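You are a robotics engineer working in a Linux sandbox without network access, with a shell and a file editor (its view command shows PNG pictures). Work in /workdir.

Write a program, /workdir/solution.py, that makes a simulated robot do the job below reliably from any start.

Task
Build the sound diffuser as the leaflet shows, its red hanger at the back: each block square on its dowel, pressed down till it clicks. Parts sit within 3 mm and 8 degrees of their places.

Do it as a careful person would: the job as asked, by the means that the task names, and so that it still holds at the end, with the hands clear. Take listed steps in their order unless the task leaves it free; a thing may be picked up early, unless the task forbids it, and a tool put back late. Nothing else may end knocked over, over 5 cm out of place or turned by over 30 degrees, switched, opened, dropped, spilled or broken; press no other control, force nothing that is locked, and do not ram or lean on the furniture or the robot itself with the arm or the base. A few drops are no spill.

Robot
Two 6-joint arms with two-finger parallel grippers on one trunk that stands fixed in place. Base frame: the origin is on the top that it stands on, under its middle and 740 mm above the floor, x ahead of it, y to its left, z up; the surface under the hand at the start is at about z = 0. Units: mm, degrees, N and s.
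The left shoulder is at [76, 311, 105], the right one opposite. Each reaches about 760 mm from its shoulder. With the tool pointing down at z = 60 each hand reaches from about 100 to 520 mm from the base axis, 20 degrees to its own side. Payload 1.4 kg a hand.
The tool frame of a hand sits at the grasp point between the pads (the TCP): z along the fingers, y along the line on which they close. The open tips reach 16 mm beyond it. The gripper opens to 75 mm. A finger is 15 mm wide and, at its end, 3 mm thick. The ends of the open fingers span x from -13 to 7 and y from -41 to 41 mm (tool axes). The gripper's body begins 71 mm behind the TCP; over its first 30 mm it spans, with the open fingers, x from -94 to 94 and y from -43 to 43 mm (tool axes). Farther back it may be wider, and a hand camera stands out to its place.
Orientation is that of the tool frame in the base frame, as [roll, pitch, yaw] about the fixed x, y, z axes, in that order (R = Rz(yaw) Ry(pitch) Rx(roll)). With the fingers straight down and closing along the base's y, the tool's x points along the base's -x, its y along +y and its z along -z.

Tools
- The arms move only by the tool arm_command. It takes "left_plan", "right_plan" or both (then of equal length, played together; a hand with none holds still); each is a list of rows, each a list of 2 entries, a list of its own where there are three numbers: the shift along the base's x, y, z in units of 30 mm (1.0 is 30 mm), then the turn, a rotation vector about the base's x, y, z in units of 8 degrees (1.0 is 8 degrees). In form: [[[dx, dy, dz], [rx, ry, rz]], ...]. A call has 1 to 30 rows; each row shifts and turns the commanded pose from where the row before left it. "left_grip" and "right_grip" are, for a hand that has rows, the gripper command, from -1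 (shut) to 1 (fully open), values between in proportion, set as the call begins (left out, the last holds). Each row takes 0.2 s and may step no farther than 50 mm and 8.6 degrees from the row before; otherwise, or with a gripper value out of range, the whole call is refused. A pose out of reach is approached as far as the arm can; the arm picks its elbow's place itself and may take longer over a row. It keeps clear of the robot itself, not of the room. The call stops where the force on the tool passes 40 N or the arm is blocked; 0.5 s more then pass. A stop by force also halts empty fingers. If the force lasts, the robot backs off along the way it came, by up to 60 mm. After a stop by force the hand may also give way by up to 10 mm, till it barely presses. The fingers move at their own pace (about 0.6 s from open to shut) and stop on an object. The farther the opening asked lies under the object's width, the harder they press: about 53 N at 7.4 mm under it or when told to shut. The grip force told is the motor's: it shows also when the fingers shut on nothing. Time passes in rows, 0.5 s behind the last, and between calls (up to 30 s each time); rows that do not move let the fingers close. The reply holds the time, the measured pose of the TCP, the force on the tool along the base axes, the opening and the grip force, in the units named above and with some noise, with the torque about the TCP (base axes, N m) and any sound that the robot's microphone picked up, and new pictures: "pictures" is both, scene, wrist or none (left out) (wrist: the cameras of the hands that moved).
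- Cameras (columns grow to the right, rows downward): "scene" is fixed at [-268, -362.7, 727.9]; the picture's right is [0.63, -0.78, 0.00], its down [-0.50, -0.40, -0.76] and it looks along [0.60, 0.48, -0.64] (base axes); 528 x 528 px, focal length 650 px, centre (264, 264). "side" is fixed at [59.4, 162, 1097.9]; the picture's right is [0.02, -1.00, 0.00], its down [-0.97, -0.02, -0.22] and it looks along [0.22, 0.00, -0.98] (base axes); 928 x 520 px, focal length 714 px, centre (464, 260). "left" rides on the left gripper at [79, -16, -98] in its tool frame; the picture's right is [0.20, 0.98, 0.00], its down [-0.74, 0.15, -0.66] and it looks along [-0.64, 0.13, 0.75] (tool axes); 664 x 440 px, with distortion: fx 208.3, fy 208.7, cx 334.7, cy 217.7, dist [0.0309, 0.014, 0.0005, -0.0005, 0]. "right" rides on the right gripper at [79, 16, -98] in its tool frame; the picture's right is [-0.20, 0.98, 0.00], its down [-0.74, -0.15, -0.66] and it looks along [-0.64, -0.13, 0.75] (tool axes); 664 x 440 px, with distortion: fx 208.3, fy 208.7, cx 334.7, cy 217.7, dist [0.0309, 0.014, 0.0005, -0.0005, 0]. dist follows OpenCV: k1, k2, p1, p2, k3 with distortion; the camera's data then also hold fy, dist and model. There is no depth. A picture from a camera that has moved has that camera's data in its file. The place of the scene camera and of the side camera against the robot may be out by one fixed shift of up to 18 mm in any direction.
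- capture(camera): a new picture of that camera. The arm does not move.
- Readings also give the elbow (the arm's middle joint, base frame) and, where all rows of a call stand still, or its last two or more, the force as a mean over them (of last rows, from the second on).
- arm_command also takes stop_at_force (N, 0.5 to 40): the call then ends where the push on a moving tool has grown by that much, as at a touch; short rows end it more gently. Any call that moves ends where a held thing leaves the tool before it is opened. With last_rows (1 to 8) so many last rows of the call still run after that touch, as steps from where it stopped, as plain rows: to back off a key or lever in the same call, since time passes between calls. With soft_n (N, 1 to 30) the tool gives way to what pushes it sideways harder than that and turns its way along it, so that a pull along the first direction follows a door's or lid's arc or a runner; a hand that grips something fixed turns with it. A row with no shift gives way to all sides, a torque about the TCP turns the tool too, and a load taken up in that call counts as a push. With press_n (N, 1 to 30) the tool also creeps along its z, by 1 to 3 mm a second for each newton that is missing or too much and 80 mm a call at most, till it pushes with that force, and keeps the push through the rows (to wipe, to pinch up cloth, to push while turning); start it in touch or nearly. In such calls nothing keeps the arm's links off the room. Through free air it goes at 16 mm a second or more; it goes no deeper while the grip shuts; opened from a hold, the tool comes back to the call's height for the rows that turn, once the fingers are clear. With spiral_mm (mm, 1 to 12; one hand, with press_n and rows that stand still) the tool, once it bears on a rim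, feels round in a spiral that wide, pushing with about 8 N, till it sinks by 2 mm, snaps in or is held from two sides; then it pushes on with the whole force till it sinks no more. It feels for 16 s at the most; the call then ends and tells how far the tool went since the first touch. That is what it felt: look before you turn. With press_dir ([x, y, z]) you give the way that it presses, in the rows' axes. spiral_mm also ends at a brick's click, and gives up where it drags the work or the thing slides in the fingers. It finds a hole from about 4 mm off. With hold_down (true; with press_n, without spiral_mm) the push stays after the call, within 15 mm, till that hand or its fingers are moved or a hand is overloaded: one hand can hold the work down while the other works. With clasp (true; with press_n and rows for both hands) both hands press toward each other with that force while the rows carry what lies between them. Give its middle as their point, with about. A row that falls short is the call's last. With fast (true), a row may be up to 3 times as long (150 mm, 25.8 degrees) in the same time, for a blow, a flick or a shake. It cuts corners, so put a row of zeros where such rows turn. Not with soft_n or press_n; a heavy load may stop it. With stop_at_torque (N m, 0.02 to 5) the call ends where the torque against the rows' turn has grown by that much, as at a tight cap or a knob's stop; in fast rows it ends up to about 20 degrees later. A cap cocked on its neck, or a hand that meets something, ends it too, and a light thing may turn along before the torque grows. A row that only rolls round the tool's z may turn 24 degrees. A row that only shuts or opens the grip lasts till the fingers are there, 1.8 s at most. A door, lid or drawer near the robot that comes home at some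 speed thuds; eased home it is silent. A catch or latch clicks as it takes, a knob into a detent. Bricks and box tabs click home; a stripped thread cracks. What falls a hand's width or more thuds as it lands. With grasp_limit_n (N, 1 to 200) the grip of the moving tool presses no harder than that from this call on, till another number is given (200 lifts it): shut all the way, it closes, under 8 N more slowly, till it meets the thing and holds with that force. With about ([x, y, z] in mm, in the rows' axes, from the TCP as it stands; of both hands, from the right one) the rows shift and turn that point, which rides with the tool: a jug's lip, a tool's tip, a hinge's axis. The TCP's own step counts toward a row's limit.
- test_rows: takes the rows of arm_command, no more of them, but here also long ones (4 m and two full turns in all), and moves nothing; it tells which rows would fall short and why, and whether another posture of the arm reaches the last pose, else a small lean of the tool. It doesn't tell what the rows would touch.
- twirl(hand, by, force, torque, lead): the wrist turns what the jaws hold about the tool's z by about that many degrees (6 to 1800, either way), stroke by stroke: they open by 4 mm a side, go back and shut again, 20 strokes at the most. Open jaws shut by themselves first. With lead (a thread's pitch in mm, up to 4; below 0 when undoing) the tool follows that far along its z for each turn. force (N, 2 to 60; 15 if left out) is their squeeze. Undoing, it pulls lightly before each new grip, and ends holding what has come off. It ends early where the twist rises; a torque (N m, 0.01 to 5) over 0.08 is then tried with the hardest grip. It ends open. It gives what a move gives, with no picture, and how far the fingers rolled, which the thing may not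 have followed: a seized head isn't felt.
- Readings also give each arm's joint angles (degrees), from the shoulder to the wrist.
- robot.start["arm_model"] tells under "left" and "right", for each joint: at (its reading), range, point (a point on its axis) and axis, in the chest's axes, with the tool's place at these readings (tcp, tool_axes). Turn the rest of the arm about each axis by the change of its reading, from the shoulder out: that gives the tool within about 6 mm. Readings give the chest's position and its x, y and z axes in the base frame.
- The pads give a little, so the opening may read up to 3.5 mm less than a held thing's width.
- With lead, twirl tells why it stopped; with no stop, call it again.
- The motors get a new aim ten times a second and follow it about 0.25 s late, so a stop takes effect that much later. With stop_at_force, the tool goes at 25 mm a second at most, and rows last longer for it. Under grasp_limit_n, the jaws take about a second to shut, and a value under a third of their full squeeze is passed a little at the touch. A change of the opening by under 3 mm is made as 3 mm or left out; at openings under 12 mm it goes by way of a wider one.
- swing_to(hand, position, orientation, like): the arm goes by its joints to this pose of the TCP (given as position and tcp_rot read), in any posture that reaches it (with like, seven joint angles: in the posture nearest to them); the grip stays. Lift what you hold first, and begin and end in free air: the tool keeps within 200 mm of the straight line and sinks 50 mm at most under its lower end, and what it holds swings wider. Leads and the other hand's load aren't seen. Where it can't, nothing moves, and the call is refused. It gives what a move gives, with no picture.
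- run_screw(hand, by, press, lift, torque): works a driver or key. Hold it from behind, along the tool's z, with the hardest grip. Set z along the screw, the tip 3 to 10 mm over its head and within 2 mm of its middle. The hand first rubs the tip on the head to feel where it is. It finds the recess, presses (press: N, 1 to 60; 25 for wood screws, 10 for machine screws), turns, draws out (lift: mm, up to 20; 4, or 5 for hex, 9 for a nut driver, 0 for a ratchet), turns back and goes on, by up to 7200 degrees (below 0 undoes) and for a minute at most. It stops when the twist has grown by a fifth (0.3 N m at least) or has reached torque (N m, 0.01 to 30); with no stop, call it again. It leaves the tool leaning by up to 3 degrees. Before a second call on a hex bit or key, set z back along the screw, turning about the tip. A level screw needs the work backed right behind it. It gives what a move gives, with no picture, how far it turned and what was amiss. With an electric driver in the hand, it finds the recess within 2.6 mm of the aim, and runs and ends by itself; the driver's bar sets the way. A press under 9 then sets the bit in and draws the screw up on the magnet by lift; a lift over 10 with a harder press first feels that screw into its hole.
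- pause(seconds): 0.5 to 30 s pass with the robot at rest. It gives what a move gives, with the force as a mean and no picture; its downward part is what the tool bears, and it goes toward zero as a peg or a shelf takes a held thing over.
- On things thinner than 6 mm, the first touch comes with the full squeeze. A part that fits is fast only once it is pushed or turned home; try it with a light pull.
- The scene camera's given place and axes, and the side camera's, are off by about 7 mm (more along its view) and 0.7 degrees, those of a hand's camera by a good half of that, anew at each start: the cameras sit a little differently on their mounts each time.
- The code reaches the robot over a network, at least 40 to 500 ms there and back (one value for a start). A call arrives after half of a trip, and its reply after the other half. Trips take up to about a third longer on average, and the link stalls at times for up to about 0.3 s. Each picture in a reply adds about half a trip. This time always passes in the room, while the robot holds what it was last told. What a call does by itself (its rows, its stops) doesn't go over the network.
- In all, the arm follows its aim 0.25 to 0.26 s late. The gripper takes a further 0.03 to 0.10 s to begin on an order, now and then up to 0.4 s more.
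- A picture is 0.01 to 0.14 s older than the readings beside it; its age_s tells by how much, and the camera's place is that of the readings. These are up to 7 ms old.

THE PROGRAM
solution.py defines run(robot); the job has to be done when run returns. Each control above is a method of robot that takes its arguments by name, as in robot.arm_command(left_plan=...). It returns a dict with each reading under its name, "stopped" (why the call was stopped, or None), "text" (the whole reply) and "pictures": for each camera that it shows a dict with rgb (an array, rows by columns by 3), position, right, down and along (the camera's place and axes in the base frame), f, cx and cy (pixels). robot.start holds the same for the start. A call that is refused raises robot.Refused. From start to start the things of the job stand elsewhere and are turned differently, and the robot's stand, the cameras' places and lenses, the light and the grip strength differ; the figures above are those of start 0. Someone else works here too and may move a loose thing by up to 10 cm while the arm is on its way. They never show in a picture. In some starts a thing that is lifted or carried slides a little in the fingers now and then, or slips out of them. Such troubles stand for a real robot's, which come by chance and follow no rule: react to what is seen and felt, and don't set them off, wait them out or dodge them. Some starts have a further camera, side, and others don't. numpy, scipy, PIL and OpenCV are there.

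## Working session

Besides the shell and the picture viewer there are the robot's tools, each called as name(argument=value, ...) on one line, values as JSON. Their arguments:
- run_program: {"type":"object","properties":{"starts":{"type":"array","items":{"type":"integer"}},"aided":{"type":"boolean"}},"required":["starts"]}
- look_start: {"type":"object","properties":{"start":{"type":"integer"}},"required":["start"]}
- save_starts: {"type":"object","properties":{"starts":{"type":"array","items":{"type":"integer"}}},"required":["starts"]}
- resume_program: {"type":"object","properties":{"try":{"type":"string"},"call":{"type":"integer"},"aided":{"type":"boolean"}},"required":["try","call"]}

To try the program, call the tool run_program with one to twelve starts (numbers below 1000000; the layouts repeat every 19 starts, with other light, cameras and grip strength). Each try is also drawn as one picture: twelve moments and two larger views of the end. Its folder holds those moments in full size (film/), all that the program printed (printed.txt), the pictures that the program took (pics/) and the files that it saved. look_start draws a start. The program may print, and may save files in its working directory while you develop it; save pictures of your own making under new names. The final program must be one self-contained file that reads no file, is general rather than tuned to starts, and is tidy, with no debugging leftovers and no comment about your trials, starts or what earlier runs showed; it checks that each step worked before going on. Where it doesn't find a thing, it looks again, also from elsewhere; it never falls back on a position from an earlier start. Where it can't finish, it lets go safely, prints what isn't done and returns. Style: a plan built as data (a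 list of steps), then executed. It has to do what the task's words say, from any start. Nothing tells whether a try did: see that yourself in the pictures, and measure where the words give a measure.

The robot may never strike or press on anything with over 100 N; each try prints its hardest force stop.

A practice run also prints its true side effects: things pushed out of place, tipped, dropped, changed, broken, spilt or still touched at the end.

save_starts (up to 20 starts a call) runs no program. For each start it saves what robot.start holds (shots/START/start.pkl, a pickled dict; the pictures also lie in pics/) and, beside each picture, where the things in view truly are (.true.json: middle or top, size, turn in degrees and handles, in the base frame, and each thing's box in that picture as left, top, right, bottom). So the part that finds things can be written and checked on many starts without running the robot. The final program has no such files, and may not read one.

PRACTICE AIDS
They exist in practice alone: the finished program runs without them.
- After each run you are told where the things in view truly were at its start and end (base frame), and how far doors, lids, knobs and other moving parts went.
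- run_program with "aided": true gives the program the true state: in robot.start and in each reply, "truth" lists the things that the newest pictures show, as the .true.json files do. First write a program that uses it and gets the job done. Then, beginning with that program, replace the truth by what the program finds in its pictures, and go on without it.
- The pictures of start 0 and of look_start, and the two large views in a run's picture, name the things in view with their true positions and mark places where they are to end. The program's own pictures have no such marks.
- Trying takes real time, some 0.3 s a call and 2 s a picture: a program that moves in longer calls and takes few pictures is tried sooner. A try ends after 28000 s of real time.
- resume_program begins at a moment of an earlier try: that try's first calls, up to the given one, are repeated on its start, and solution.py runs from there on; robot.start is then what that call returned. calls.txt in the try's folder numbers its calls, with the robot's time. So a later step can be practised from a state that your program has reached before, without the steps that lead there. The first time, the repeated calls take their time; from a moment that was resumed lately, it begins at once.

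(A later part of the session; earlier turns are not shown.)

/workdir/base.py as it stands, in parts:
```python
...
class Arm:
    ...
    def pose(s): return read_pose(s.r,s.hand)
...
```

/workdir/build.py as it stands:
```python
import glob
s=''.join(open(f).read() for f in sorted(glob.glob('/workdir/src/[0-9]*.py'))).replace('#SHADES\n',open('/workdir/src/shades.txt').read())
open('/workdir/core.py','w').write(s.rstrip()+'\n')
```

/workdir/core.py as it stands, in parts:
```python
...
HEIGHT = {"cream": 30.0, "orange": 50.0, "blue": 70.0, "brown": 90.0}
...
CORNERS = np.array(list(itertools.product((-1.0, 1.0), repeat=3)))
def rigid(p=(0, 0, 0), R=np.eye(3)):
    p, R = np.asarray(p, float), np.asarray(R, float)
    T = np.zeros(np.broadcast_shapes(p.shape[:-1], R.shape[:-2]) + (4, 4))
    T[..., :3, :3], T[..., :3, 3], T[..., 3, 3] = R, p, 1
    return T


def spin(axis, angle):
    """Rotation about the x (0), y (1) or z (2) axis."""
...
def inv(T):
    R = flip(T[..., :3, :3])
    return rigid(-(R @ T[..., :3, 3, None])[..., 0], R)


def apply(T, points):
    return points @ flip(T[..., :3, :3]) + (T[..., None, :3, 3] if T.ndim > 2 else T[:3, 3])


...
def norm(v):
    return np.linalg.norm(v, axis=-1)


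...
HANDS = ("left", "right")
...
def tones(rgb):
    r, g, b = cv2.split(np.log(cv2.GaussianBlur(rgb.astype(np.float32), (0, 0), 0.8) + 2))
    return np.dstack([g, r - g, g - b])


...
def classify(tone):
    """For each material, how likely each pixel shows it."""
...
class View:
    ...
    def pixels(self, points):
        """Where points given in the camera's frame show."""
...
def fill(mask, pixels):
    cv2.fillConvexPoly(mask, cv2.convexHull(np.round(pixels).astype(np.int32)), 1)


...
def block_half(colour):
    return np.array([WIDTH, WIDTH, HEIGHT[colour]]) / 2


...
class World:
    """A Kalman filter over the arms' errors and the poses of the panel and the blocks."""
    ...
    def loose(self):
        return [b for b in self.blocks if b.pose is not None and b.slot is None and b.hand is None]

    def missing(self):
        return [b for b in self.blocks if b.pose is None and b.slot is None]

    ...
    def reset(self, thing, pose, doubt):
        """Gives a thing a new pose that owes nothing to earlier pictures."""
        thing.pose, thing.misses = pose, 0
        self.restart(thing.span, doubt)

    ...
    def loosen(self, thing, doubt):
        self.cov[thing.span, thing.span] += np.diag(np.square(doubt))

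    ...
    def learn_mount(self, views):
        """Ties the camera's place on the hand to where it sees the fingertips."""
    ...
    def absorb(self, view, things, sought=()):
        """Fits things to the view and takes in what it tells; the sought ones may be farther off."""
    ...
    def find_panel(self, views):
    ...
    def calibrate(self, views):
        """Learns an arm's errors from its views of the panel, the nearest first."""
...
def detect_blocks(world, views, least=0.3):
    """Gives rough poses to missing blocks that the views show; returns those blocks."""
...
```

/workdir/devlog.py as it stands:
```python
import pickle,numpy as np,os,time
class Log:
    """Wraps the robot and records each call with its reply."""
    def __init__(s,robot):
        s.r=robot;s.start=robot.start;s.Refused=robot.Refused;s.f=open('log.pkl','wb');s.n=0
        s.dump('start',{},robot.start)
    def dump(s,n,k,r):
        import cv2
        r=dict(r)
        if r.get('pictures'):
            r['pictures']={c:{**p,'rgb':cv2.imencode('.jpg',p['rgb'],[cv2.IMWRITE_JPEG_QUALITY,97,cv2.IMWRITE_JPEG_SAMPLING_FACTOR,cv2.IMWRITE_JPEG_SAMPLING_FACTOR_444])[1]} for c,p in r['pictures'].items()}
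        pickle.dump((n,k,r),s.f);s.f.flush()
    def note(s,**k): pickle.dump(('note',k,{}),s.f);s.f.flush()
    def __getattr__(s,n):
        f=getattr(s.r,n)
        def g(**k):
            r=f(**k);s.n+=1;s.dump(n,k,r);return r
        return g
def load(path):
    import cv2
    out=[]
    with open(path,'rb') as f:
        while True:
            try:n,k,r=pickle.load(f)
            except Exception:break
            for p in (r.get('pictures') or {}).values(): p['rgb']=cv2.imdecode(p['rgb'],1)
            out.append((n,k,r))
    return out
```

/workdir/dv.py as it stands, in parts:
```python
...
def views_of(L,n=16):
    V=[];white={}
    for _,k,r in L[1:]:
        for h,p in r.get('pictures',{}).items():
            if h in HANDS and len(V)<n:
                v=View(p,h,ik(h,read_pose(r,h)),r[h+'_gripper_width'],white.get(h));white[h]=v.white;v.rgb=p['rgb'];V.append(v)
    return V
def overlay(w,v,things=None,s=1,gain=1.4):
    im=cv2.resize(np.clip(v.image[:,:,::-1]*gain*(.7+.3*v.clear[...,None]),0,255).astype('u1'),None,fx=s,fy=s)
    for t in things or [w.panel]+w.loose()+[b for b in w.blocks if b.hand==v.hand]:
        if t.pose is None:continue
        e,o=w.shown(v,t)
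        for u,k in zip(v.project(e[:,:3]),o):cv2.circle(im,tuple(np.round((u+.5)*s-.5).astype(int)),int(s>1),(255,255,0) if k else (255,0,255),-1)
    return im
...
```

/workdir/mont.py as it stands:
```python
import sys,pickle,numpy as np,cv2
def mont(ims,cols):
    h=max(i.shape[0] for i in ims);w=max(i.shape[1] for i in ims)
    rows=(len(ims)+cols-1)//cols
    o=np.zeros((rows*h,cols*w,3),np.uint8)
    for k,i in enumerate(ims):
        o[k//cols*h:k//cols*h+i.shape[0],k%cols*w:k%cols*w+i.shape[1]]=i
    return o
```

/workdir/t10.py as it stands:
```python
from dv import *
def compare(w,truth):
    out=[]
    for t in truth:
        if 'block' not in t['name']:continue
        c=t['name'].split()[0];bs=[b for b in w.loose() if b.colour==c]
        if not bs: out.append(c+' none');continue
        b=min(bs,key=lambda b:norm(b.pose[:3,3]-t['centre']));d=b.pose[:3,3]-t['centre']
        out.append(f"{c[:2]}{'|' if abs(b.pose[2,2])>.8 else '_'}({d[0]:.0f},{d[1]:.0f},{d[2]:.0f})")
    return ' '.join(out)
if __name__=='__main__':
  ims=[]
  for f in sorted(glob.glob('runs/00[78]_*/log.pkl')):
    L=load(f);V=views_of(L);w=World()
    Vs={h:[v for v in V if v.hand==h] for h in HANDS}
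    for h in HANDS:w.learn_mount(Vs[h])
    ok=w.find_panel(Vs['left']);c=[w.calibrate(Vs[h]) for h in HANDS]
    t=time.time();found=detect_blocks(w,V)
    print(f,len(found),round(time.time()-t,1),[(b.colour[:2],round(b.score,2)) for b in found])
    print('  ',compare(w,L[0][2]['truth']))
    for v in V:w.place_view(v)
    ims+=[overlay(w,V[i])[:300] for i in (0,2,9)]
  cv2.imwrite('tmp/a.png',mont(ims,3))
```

```bash
cd /workdir && cat > fitall.py <<'E'
from dv import *
from t10 import compare
def truth_pose(t):
    if t['tilt']<45: return rigid(t['centre'],spin(2,t['yaw']))
    return rigid(t['centre'],spin(2,t['yaw'])@spin(1,90))
def fitted(f):
    L=load(f);V=views_of(L);w=World()
    Vs={h:[v for v in V if v.hand==h] for h in HANDS}
    for h in HANDS:w.learn_mount(Vs[h])
    ok=w.find_panel(Vs['left']);c=[w.calibrate(Vs[h]) for h in HANDS]
    found=detect_blocks(w,V)
    det=[(b.colour,b.pose) for b in found]
    for b in w.blocks:b.pose=None
    for t in L[0][2]['truth']:
        if 'block' not in t['name']:continue
        c=t['name'].split()[0];b=[b for b in w.missing() if b.colour==c][0]
        ds=[p for k,p in det if k==c and norm(p[:3,3]-t['centre'])<35]
        P=truth_pose(t)
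        if ds and t['tilt']>45 and c!='cream':
            P=max([P,rigid(P[:3,3],spin(2,90)@P[:3,:3])],key=lambda Q:abs(Q[:3,2]@ds[0][:3,2]))
        w.reset(b,P,[.5,.5,.3,.3,.3,2] if t['tilt'] in(0,90) else [1,1,1,10,10,10])
    for k,p in det:
        if k=='cream' and all(norm(b.pose[:3,3]-p[:3,3])>40 for b in w.loose()):
            w.reset([b for b in w.missing() if b.colour==k][0],rigid(p[:3,3]*(1,1,0)+Z*18,spin(2,0)),[8,8,3,.3,.3,8])
    w.loosen(w.panel,[10,10,0,0,0,2])
    for h in HANDS:w.cov[w.arm[h]:w.arm[h]+6,w.arm[h]:w.arm[h]+6]+=np.eye(6)*1.5
    for rep in range(2):
      for v in sorted(V,key=lambda v:norm(v.pose[:2,3]-w.panel.pose[:2,3])):
        w.absorb(v,[w.panel]+w.loose())
    return L,V,w
if __name__=='__main__':
  ims=[];data=[]
  for f in sorted(glob.glob('runs/00[78]_*/log.pkl')):
    t=time.time();L,V,w=fitted(f)
    print(f,round(time.time()-t,1),w.errors['left'][:12],w.errors['right'][:12]);print('  ',compare(w,L[0][2]['truth']))
    for v in V:
        w.absorb(v,[w.panel]+w.loose())
        tone=tones(v.rgb)-v.white
        lab=np.zeros(v.clear.shape,'u1');eye=v.pose[:3,3]
        for b in sorted(w.loose(),key=lambda b:-norm(b.pose[:3,3]-eye)):
            c=apply(inv(v.pose)@b.pose,CORNERS*block_half(b.colour))
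            if c[:,2].min()<20:continue
            m=np.zeros_like(lab);fill(m,v.pixels(c));lab[cv2.dilate(m,np.ones((5,5),'u1'))>0]=255
            if norm(b.pose[:3,3]-eye)<420:lab[cv2.erode(m,np.ones((7,7),'u1'))>0]=1+list(HEIGHT).index(b.colour)
        c=apply(inv(v.pose)@w.panel.pose,CORNERS*(133,70,7)+Z*7)
        if c[:,2].min()>20:
            m=np.zeros_like(lab);fill(m,v.pixels(c));lab[(cv2.erode(m,np.ones((5,5),'u1'))>0)&(lab==0)]=5
        c=apply(inv(v.pose)@w.panel.pose,CORNERS*(16,7,0)+(0,88,3))
        if c[:,2].min()>20:
            m=np.zeros_like(lab);fill(m,v.pixels(c));lab[(m>0)&(lab==0)]=6
        lab[v.clear<1]=0
        data.append((f,tone.astype('f2'),lab,v.white,v.clear.astype('u1')))
    ims+=[overlay(w,V[i])[:300] for i in (0,2,9)]
  cv2.imwrite('tmp/a.png',mont(ims,3));pickle.dump(data,open('tmp/labels.pkl','wb'))
E
python3 fitall.py
```

```text
runs/007_start0/log.pkl 12.8 [-0.6 -1.   1.2 -0.8  1.1  0.6 -2.4  1.4  6.8 -0.6 -0.   0.3] [ 0.1  0.5 -0.9  1.9 -1.9  3.3  0.5 -0.6 -0.5 -0.2  0.5 -0. ]
   br|(1,0,-1) br|(-1,-0,-0) br|(0,-0,-1) br|(-0,-0,-1) br|(-0,0,-1) bl_(0,-1,-1) bl_(1,2,-1) bl|(-1,-0,-1) bl|(1,-1,-1) or|(-0,-0,-1) or_(0,1,-1) or|(-1,-1,-1) or_(0,1,-1) cr|(-1,0,-1) cr|(0,-0,-1)
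runs/008_start1/log.pkl 13.6 [-0.3 -0.1 -0.1  0.9  0.8 -1.7  0.  -1.1  2.3  0.2 -0.  -0.1] [-0.5  1.3 -1.3  2.   0.  -4.   2.8  5.9 -1.6 -0.2 -0.2 -0.3]
   br|(0,1,-1) br|(-0,-1,-0) br|(-0,0,-1) br|(-0,-1,-0) br|(-1,0,-1) bl|(-0,-1,-0) bl_(0,2,-1) bl|(-1,-1,-1) bl|(-0,0,-1) or_(-1,-1,-1) or|(-0,1,-1) or_(-1,-2,-0) or_(-0,1,-1) cr|(-1,0,-1) cr|(-1,1,-1)
runs/008_start14/log.pkl 10.6 [-0.3 -0.3  0.   0.3  1.3 -1.5  3.3  1.6  7.9 -0.3 -0.3  0. ] [ 1.   0.5 -1.1  1.1 -2.1  2.   4.7 -1.  -6.2 -0.2 -0.2 -0.2]
   br_(1,1,-1) br|(0,-0,-1) br_(-0,-0,-1) br|(-0,-0,-1) br|(3,-0,-3) bl|(0,-0,-1) bl_(-0,1,-1) bl|(-0,0,-1) bl_(-0,0,-1) or|(-0,-1,-1) or|(-0,0,-1) or_(0,-1,0) or_(-0,1,-0) cr|(-0,-0,-1) cr|(-0,0,-0)
runs/008_start16/log.pkl 10.3 [ 0.5  0.7 -1.4  2.1 -1.5 -1.  -0.5 -0.1 -0.6  0.   0.3 -0.3] [ 2.3 -1.9  1.4 -2.7 -1.2  4.2 -0.5 -3.6  5.8  0.  -1.2 -0.2]
   br_(-1,1,-0) br|(-2,-2,-0) br|(-1,0,-0) br|(0,-0,-1) br|(-1,1,-0) bl_(1,-1,-0) bl_(-0,1,-0) bl|(1,-1,-1) bl_(-1,1,-0) or|(1,-1,-0) or|(-0,1,-1) or|(1,-1,-0) or|(-1,1,-0) cr|(0,-1,-1) cr|(-1,0,-0)
runs/008_start4/log.pkl 9.6 [-1.4  0.9 -1.6  3.2  1.9  3.2 -1.3  0.1 -1.1 -0.2 -0.1  0.1] [ 0.2  1.1 -0.9  2.  -1.1 -2.6  0.6 -0.6 -5.3 -0.1 -0.1 -0.3]
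   br_(-0,3,0) br|(-0,-1,-0) br|(-0,1,-0) br|(-1,-1,-0) br|(-1,1,-0) bl_(-0,-1,-0) bl_(-1,2,-1) bl|(-1,-1,-0) bl|(-1,1,-0) or|(-0,-2,-1) or|(-1,1,-1) or_(-0,-2,-0) or|(-1,1,-1) cr|(-1,-1,-1) cr|(-1,1,-1)
runs/008_start7/log.pkl 10.0 [-0.7 -0.2 -0.2  1.1  0.2  5.2  3.3  1.8  1.6 -0.5 -0.3  0.1] [ 2.6 -0.5 -0.1 -0.3 -3.9  0.2  4.3 -0.2 -2.7  0.3 -0.7 -0.3]
   br|(-0,0,-0) br|(-0,-0,-1) br_(0,0,-0) br|(0,-0,-1) br|(0,-1,-0) bl_(1,-0,-1) bl_(-0,1,-0) bl_(0,0,-0) bl_(-0,0,-1) or|(0,-0,-0) or|(-1,1,-1) or_(-0,-1,-1) or_(-0,1,-1) cr|(-0,-0,-1) cr|(-1,0,-1)
```

View /workdir/tmp/a.png

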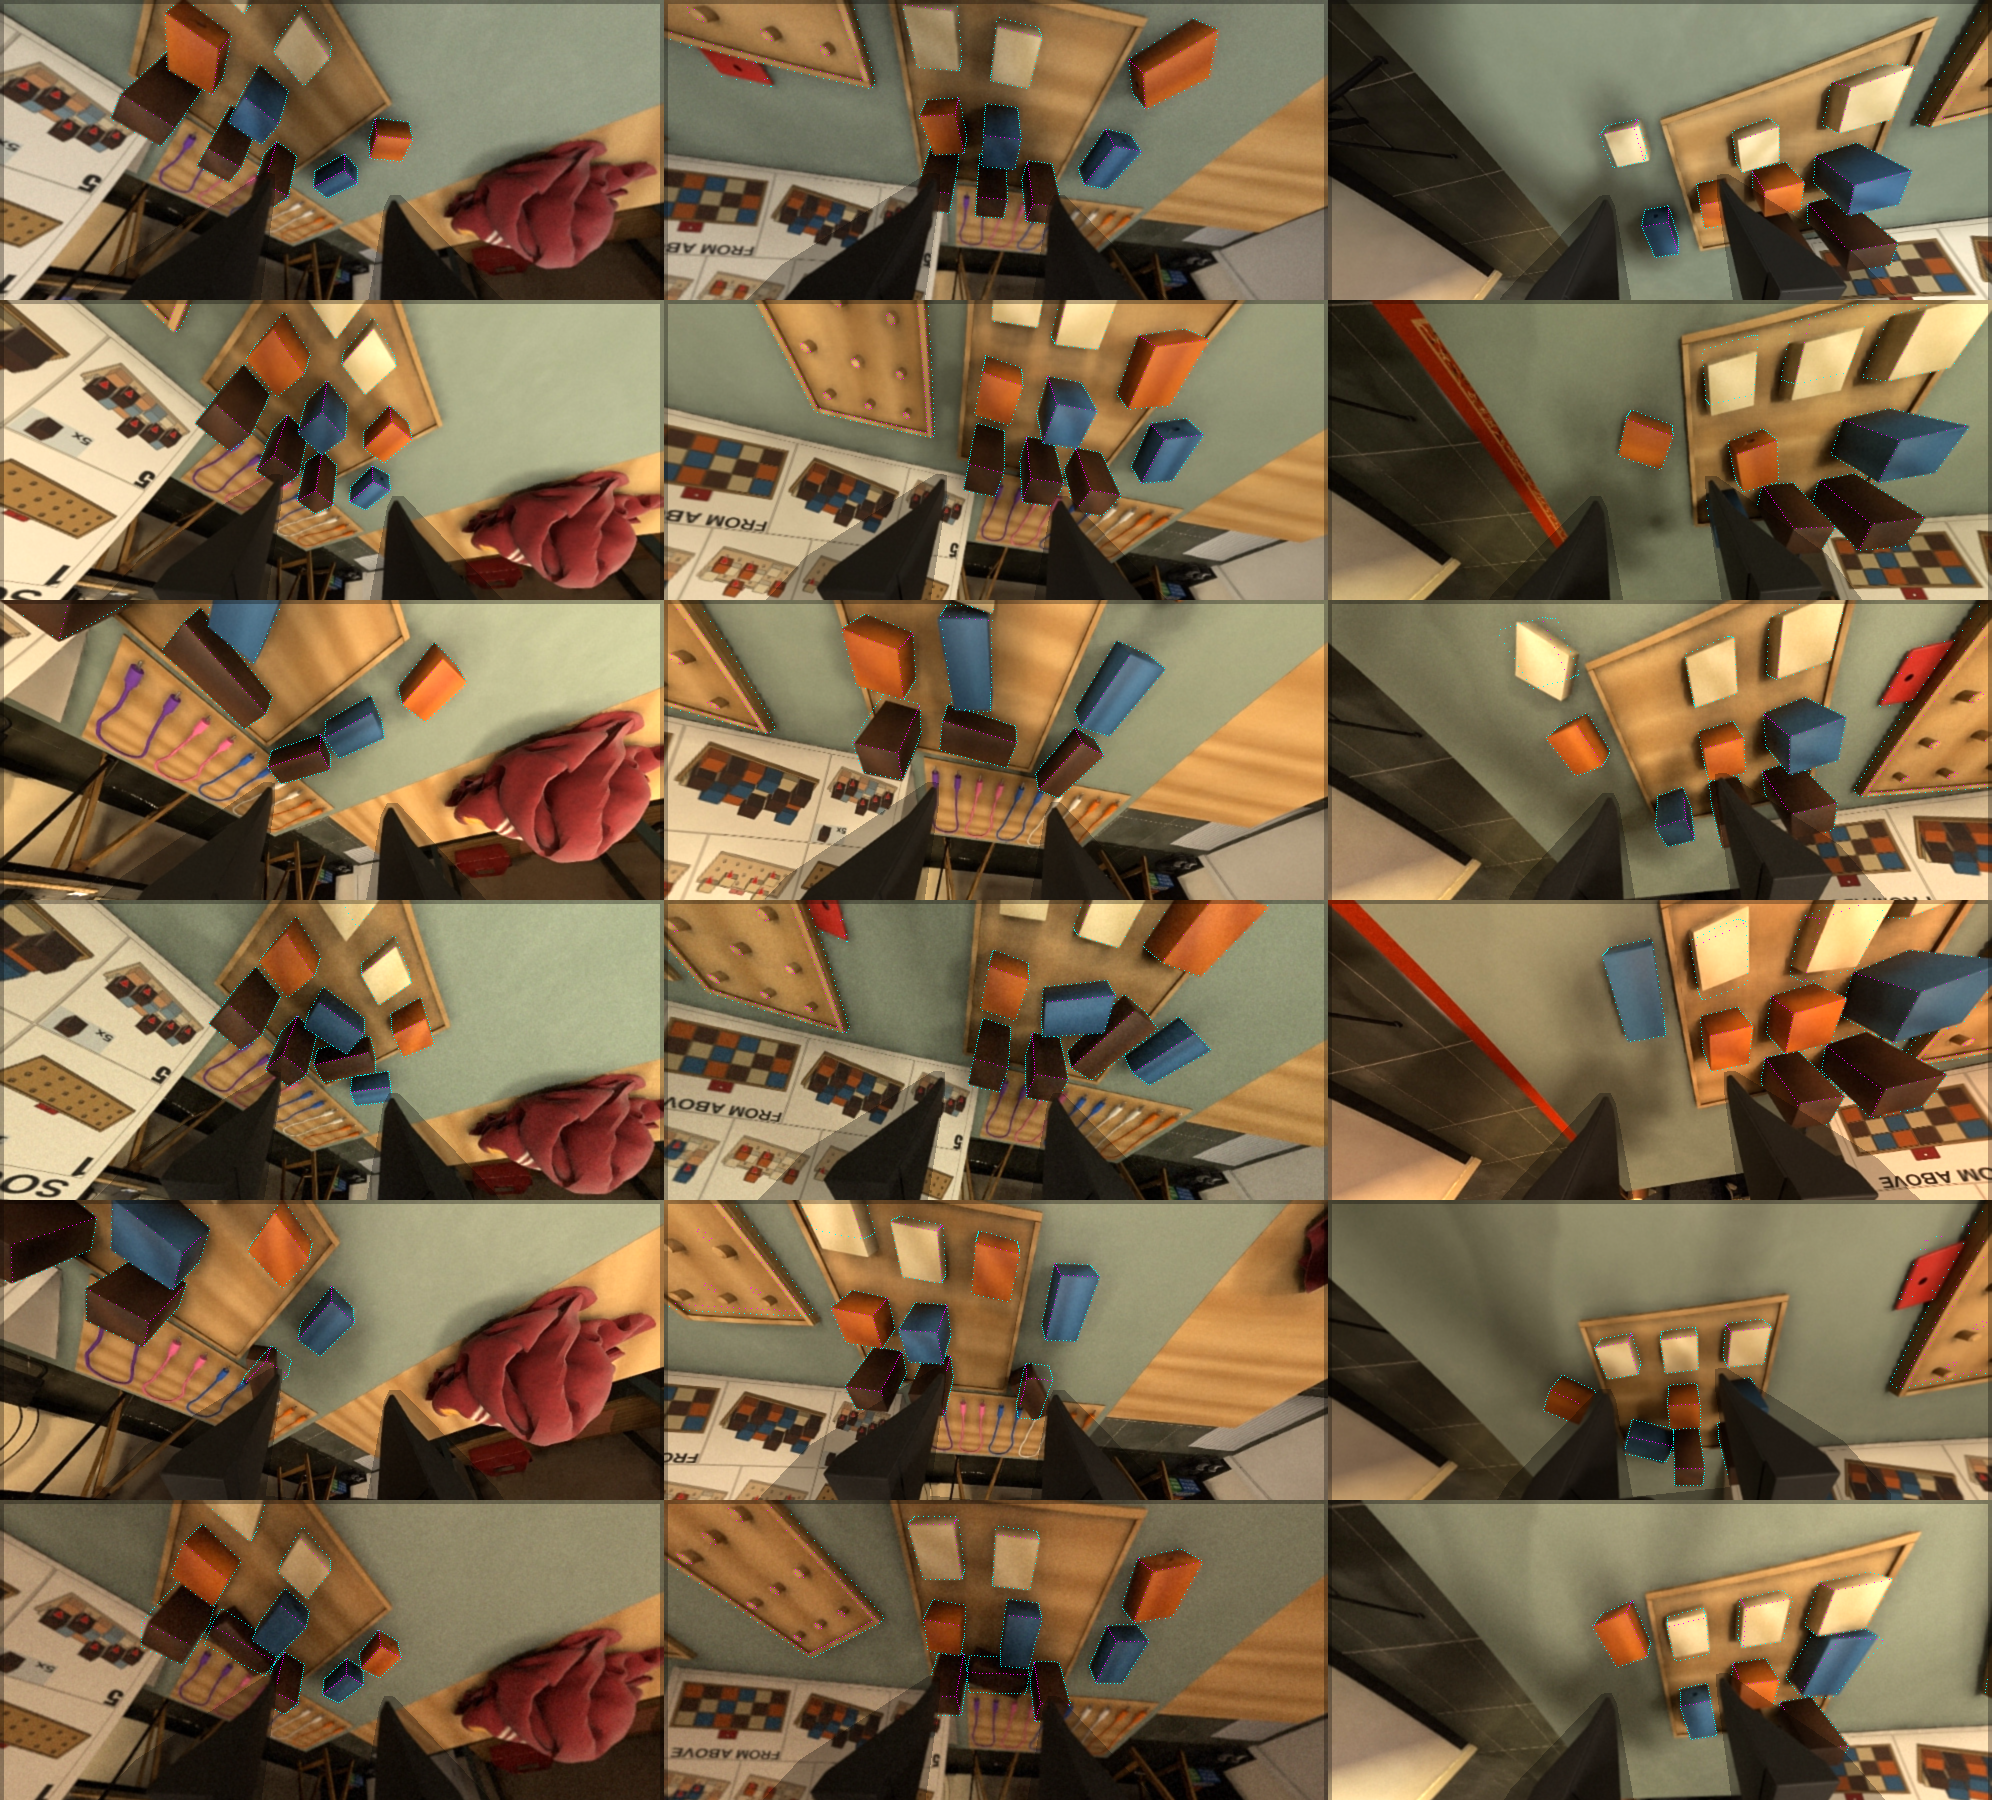

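```bash
cd /workdir && cat > t11.py <<'E'
import pickle,numpy as np,cv2
from mont import mont
D=pickle.load(open('tmp/labels.pkl','rb'))
names=['cream','orange','blue','brown','wood','red'];cols=[(150,240,250),(0,110,255),(230,120,30),(60,60,200),(70,190,90),(255,0,255)]
rng=np.random.default_rng(0);ims=[]
for ax,(lo,hi) in (((1,0),((-1,-3.5),(2,1.2))),((1,2),((-1,-1),(2,2)))):
    im=np.zeros((800,900,3),'u1')
    for k in (4,1,2,3,0,5):
        P=np.vstack([t[l==k+1] for f,t,l,w,c in D]).astype('f4');P=P[rng.choice(len(P),12000)]
        if ax==(1,0):print(names[k],np.percentile(P,[3,25,50,75,97],axis=0).T.round(2).tolist())
        u=((P[:,ax]-lo)/(np.array(hi)-lo)*(900,800)).astype(int);u=u[(u>=0).all(1)&(u<(900,800)).all(1)]
        im[799-u[:,1],u[:,0]]=cols[k]
    ims.append(im)
cv2.imwrite('tmp/a.png',mont(ims,2))
E
python3 t11.py
```

```text
wood [[-0.88, -0.36, -0.17, -0.04, 0.16], [0.27, 0.3, 0.32, 0.34, 0.42], [0.26, 0.3, 0.34, 0.38, 0.61]]
orange [[-1.68, -1.09, -0.68, -0.4, -0.13], [0.62, 0.68, 0.73, 0.77, 0.89], [0.45, 0.68, 0.87, 1.1, 1.41]]
blue [[-1.83, -1.17, -0.8, -0.45, -0.14], [-0.45, -0.39, -0.34, -0.27, 0.1], [-0.47, -0.44, -0.41, -0.36, -0.05]]
brown [[-2.57, -1.92, -1.58, -1.2, -0.69], [0.32, 0.44, 0.51, 0.58, 0.74], [0.07, 0.22, 0.36, 0.46, 0.66]]
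cream [[-0.84, -0.13, 0.18, 0.35, 0.52], [0.13, 0.15, 0.16, 0.2, 0.33], [0.06, 0.11, 0.14, 0.18, 0.46]]
red [[-1.68, -1.26, -1.12, -0.92, -0.51], [0.47, 1.13, 1.28, 1.37, 1.51], [-0.04, 0.04, 0.08, 0.13, 0.26]]
```

View /workdir/tmp/a.png

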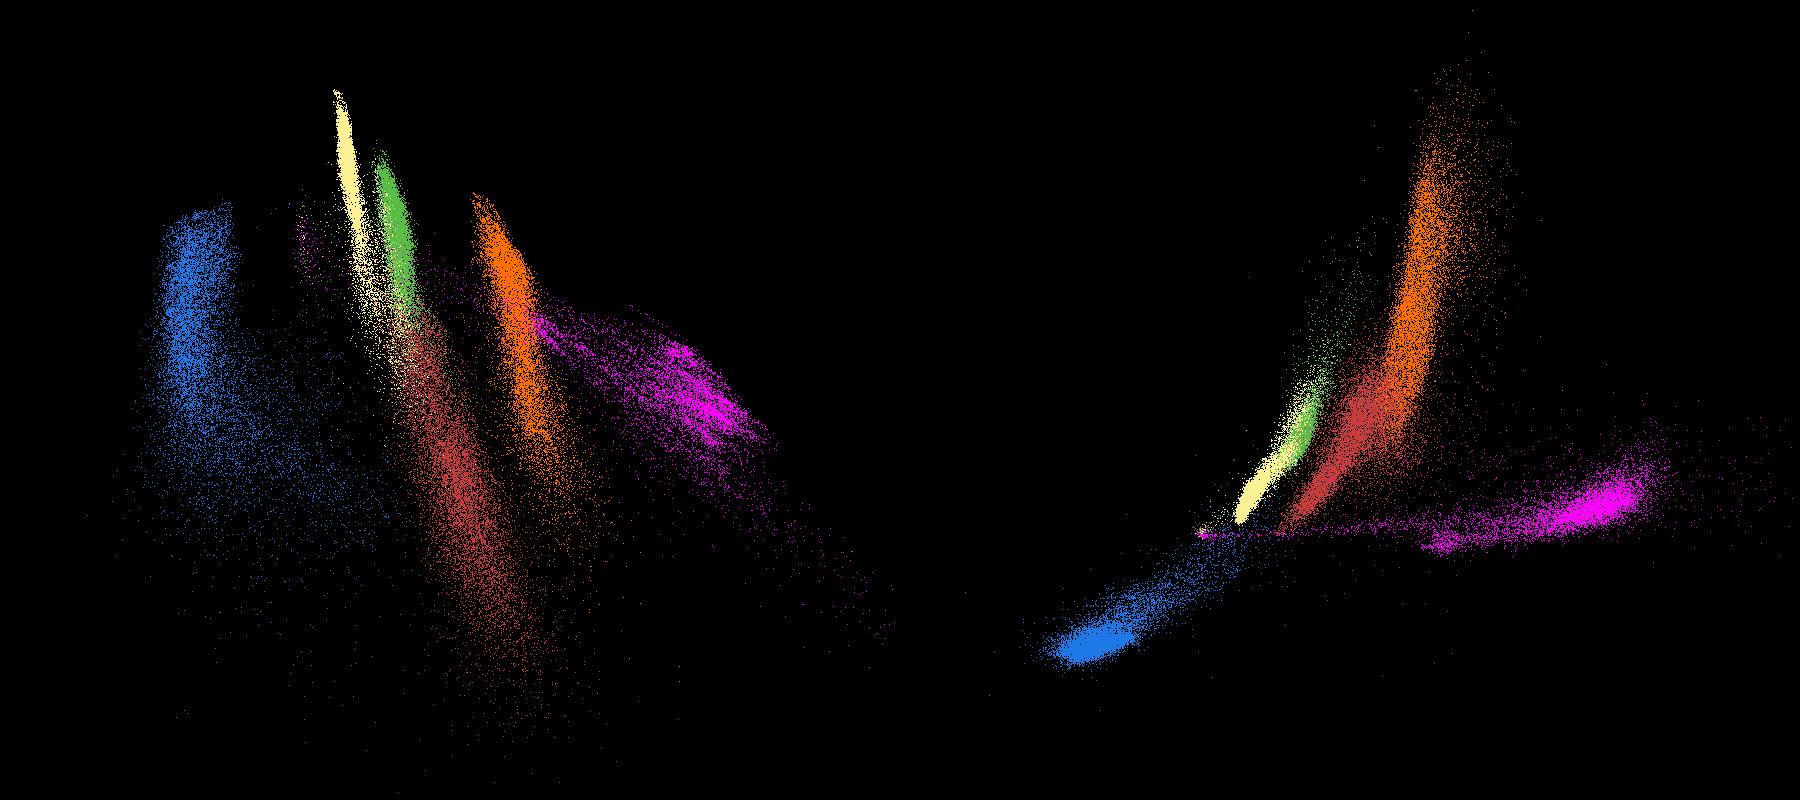

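```bash
cd /workdir && cp src/shades.txt tmp/shades0.txt && cat > shades.py <<'E'
from dv import *
rng=np.random.default_rng(0)
D=pickle.load(open('tmp/labels.pkl','rb'))
S={n:[] for n in ['cream','orange','blue','brown','wood','red','table','paper','dark']}
for f,t,l,w,c in D:
    t=t.astype('f4');sh=classify(t)
    for k,n in enumerate(S):
        m=l==k+1 if k<6 else (cv2.erode((sh[n]>.6).astype('u1'),np.ones((7,7),'u1'))>0)&(l==0)
        if n=='cream':m&=~((sh['wood']>.8)&(t[...,0]>-.5))&(sh['table']<.5)
        if n=='red':m&=t[...,1]>.9
        if n=='dark':m&=(c==0)
        if n=='table':m[260:]=False
        P=t[m];S[n].append(P[rng.permutation(len(P))[:1500]])
def em(P,K):
    o=np.argsort(P[:,0]);r=np.zeros((K,len(P)))
    for k,i in enumerate(np.split(o,[len(o)//5]) if K==2 else [o]):r[k,i]=1
    u=np.ones_like(r)
    for _ in range(25):
        out=[]
        for k in range(K):
            m=np.average(P,0,r[k]*u[k]);d=P-m;C=(d.T*r[k]*u[k])@d/r[k].sum()+np.diag([.12,.012,.018])**2
            U=np.linalg.cholesky(np.linalg.inv(C)).T;q=((d@U.T)**2).sum(1);u[k]=11/(8+q)
            out.append((r[k].mean(),m,U));r[k]=r[k].mean()*U.diagonal().prod()*(1+q/8)**-5.5
        r/=r.sum(0)
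    return out[::-1]
W=dict(table=1.5,paper=.5,cream=.5,wood=1.5,brown=.6,orange=.5,blue=.5,red=.1,dark=.7)
txt=''
for n,wt in W.items():
    for a,m,U in em(np.vstack(S[n]).astype(float),1 if n in('paper','red','dark') else 2):
        txt+=f'    ("{n}", {wt*a:.2f}, {tuple(round(float(x),2) for x in m)}, {tuple(round(float(x),1) for x in U[np.triu_indices(3)])}),\n'
open('src/shades.txt','w').write(txt);print(txt)
E
python3 shades.py && sed -i 's/round(b.score,2)/float(round(b.score,2))/; s/ims+=\[overlay(w,V\[i\])\[:300\] for i in (0,2,9)\]/ims+=[overlay(w,V[2])[:300],classes(V[2])[:300],classes(V[10])[:300]]/' t10.py && python3 t10.py
```

```text
    ("table", 1.48, (-0.1, 0.0, 0.01), (5.3, 16.6, 13.8, 60.7, -2.4, 40.7)),
    ("table", 0.02, (-0.54, 0.03, 0.06), (6.1, 2.9, 10.3, 47.4, -4.7, 30.7)),
    ("paper", 0.50, (0.22, 0.11, -0.03), (4.0, 13.1, 1.3, 58.6, -8.0, 36.2)),
    ("cream", 0.44, (0.19, 0.16, 0.13), (4.9, 22.8, 8.1, 50.7, -19.2, 21.7)),
    ("cream", 0.06, (-0.69, 0.29, 0.35), (4.8, 2.6, 5.2, 34.0, -13.8, 8.0)),
    ("wood", 1.35, (-0.14, 0.32, 0.33), (4.9, 11.5, 6.2, 44.9, -17.6, 18.9)),
    ("wood", 0.15, (-0.87, 0.39, 0.61), (4.0, -2.2, 5.5, 16.8, -6.4, 5.1)),
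    ("brown", 0.38, (-1.35, 0.47, 0.31), (3.6, 4.8, 5.0, 23.4, -11.9, 6.6)),
    ("brown", 0.22, (-2.01, 0.61, 0.43), (3.4, 8.2, -2.0, 11.6, 0.5, 7.2)),
    ("orange", 0.36, (-0.56, 0.7, 0.78), (4.0, 11.1, 1.3, 25.1, -3.6, 4.7)),
    ("orange", 0.14, (-1.27, 0.8, 1.17), (3.8, 11.6, -1.3, 15.4, -0.7, 5.7)),
    ("blue", 0.39, (-0.69, -0.36, -0.42), (2.9, -5.1, 11.5, 18.6, -12.1, 27.0)),
    ("blue", 0.11, (-1.44, -0.14, -0.24), (2.9, 0.7, 2.2, 11.8, -12.2, 7.7)),
    ("red", 0.10, (-1.15, 1.29, 0.1), (5.0, 3.3, 4.5, 9.6, -11.6, 15.5)),
    ("dark", 0.70, (-1.34, 0.16, 0.03), (3.3, 12.4, 5.5, 24.8, -6.2, 11.5)),

runs/007_start0/log.pkl 18 5.9 [('cr', 0.85), ('cr', 0.64), ('cr', 0.55), ('cr', 0.44), ('cr', 0.54), ('or', 0.83), ('or', 0.8), ('or', 0.86), ('or', 0.75), ('bl', 0.87), ('bl', 0.82), ('bl', 0.77), ('bl', 0.71), ('br', 0.7), ('br', 0.64), ('br', 0.63), ('br', 0.6), ('br', 0.39)]
   br|(7,-2,-3) br|(-4,-5,-3) br|(3,-2,-3) br|(-5,-5,-3) br|(1,-1,-3) bl_(-10,-4,3) bl_(3,-4,3) bl|(-3,-2,-3) bl|(6,-1,-3) or|(-4,-3,-3) or_(3,-1,-3) or|(-6,-4,-3) or_(5,1,3) cr_(-5,1,2) cr|(3,-1,-3)
runs/008_start1/log.pkl 18 7.2 [('cr', 0.61), ('cr', 0.69), ('cr', 0.61), ('cr', 0.63), ('cr', 0.53), ('or', 0.94), ('or', 0.92), ('or', 0.92), ('or', 0.87), ('bl', 0.87), ('bl', 0.81), ('bl', 0.78), ('bl', 0.71), ('br', 0.77), ('br', 0.76), ('br', 0.64), ('br', 0.6), ('br', 0.61)]
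   br|(1,-0,-3) br|(-7,-4,-3) br|(0,-1,-3) br|(-7,-4,-3) br|(-2,-1,-3) bl|(-9,-4,-3) bl_(-2,-3,3) bl|(-7,-2,-3) bl|(0,2,-3) or_(-9,-3,-3) or|(-2,-0,-3) or_(-11,-5,3) or_(-1,3,-3) cr_(-9,2,2) cr|(-3,1,-3)
runs/008_start14/log.pkl 18 5.6 [('cr', 0.85), ('cr', 0.7), ('cr', 0.63), ('cr', 0.64), ('cr', 0.56), ('or', 0.88), ('or', 0.86), ('or', 0.86), ('or', 0.69), ('bl', 0.92), ('bl', 0.79), ('bl', 0.81), ('bl', 0.81), ('br', 0.8), ('br', 0.81), ('br', 0.75), ('br', 0.7), ('br', 0.6)]
   br_(4,-1,1) br|(0,-1,-3) br_(1,-2,-3) br|(-0,-1,-3) br|(9,-1,-6) bl|(0,-2,-3) bl_(1,-2,3) bl|(-0,0,-3) bl_(1,-2,-3) or|(-0,-2,-3) or|(0,-1,-3) or_(-0,-3,3) or_(2,3,3) cr|(-1,0,-3) cr|(-0,-3,-3)
runs/008_start16/log.pkl 18 6.0 [('cr', 0.68), ('cr', 0.48), ('cr', 0.64), ('cr', 0.4), ('cr', 0.3), ('or', 0.9), ('or', 0.85), ('or', 0.86), ('or', 0.78), ('bl', 0.94), ('bl', 0.82), ('bl', 0.82), ('bl', 0.63), ('br', 0.72), ('br', 0.65), ('br', 0.68), ('br', 0.61), ('br', 0.58)]
   br_(-18,11,-3) br|(5,9,-3) br|(-14,12,-3) br|(9,10,-3) br|(-12,12,-3) bl_(11,5,3) bl_(-24,7,3) bl|(5,7,-3) bl_(-15,11,-3) or|(8,7,-3) or|(-12,9,-3) or|(11,6,-3) or_(-19,10,-8) cr_(6,6,2) cr_(-17,7,2)
runs/008_start4/log.pkl 18 5.2 [('cr', 0.7), ('cr', 0.78), ('cr', 0.6), ('cr', 0.59), ('cr', 0.63), ('or', 0.92), ('or', 0.88), ('or', 0.85), ('or', 0.76), ('bl', 0.89), ('bl', 0.8), ('bl', 0.8), ('bl', 0.69), ('br', 0.78), ('br', 0.73), ('br', 0.66), ('br', 0.7), ('br', 0.6)]
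   br_(-8,2,1) br|(-12,-2,-3) br|(-10,3,-3) br|(-13,-3,-3) br|(-9,3,-3) bl_(-11,-2,-3) bl_(-10,3,3) bl|(-11,-1,-3) bl|(-9,3,-3) or|(-12,-2,-3) or|(-10,3,-3) or_(-14,-1,3) or|(-9,4,-3) cr|(-12,0,-3) cr|(-10,4,-3)
runs/008_start7/log.pkl 18 5.2 [('cr', 0.66), ('cr', 0.54), ('cr', 0.63), ('cr', 0.62), ('cr', 0.51), ('or', 0.89), ('or', 0.83), ('or', 0.71), ('or', 0.73), ('bl', 0.82), ('bl', 0.8), ('bl', 0.85), ('bl', 0.57), ('br', 0.67), ('br', 0.64), ('br', 0.66), ('br', 0.58), ('br', 0.44)]
   br|(-4,7,-3) br|(-2,4,-3) br_(-6,7,-3) br|(3,6,-3) br|(-6,7,-3) bl_(2,5,-3) bl_(-7,6,3) bl_(-2,5,-3) bl_(-4,6,-3) or|(1,5,-3) or|(-4,7,-3) or_(2,3,3) or_(-6,6,3) cr|(-2,5,-3) cr|(-5,6,-3)
```

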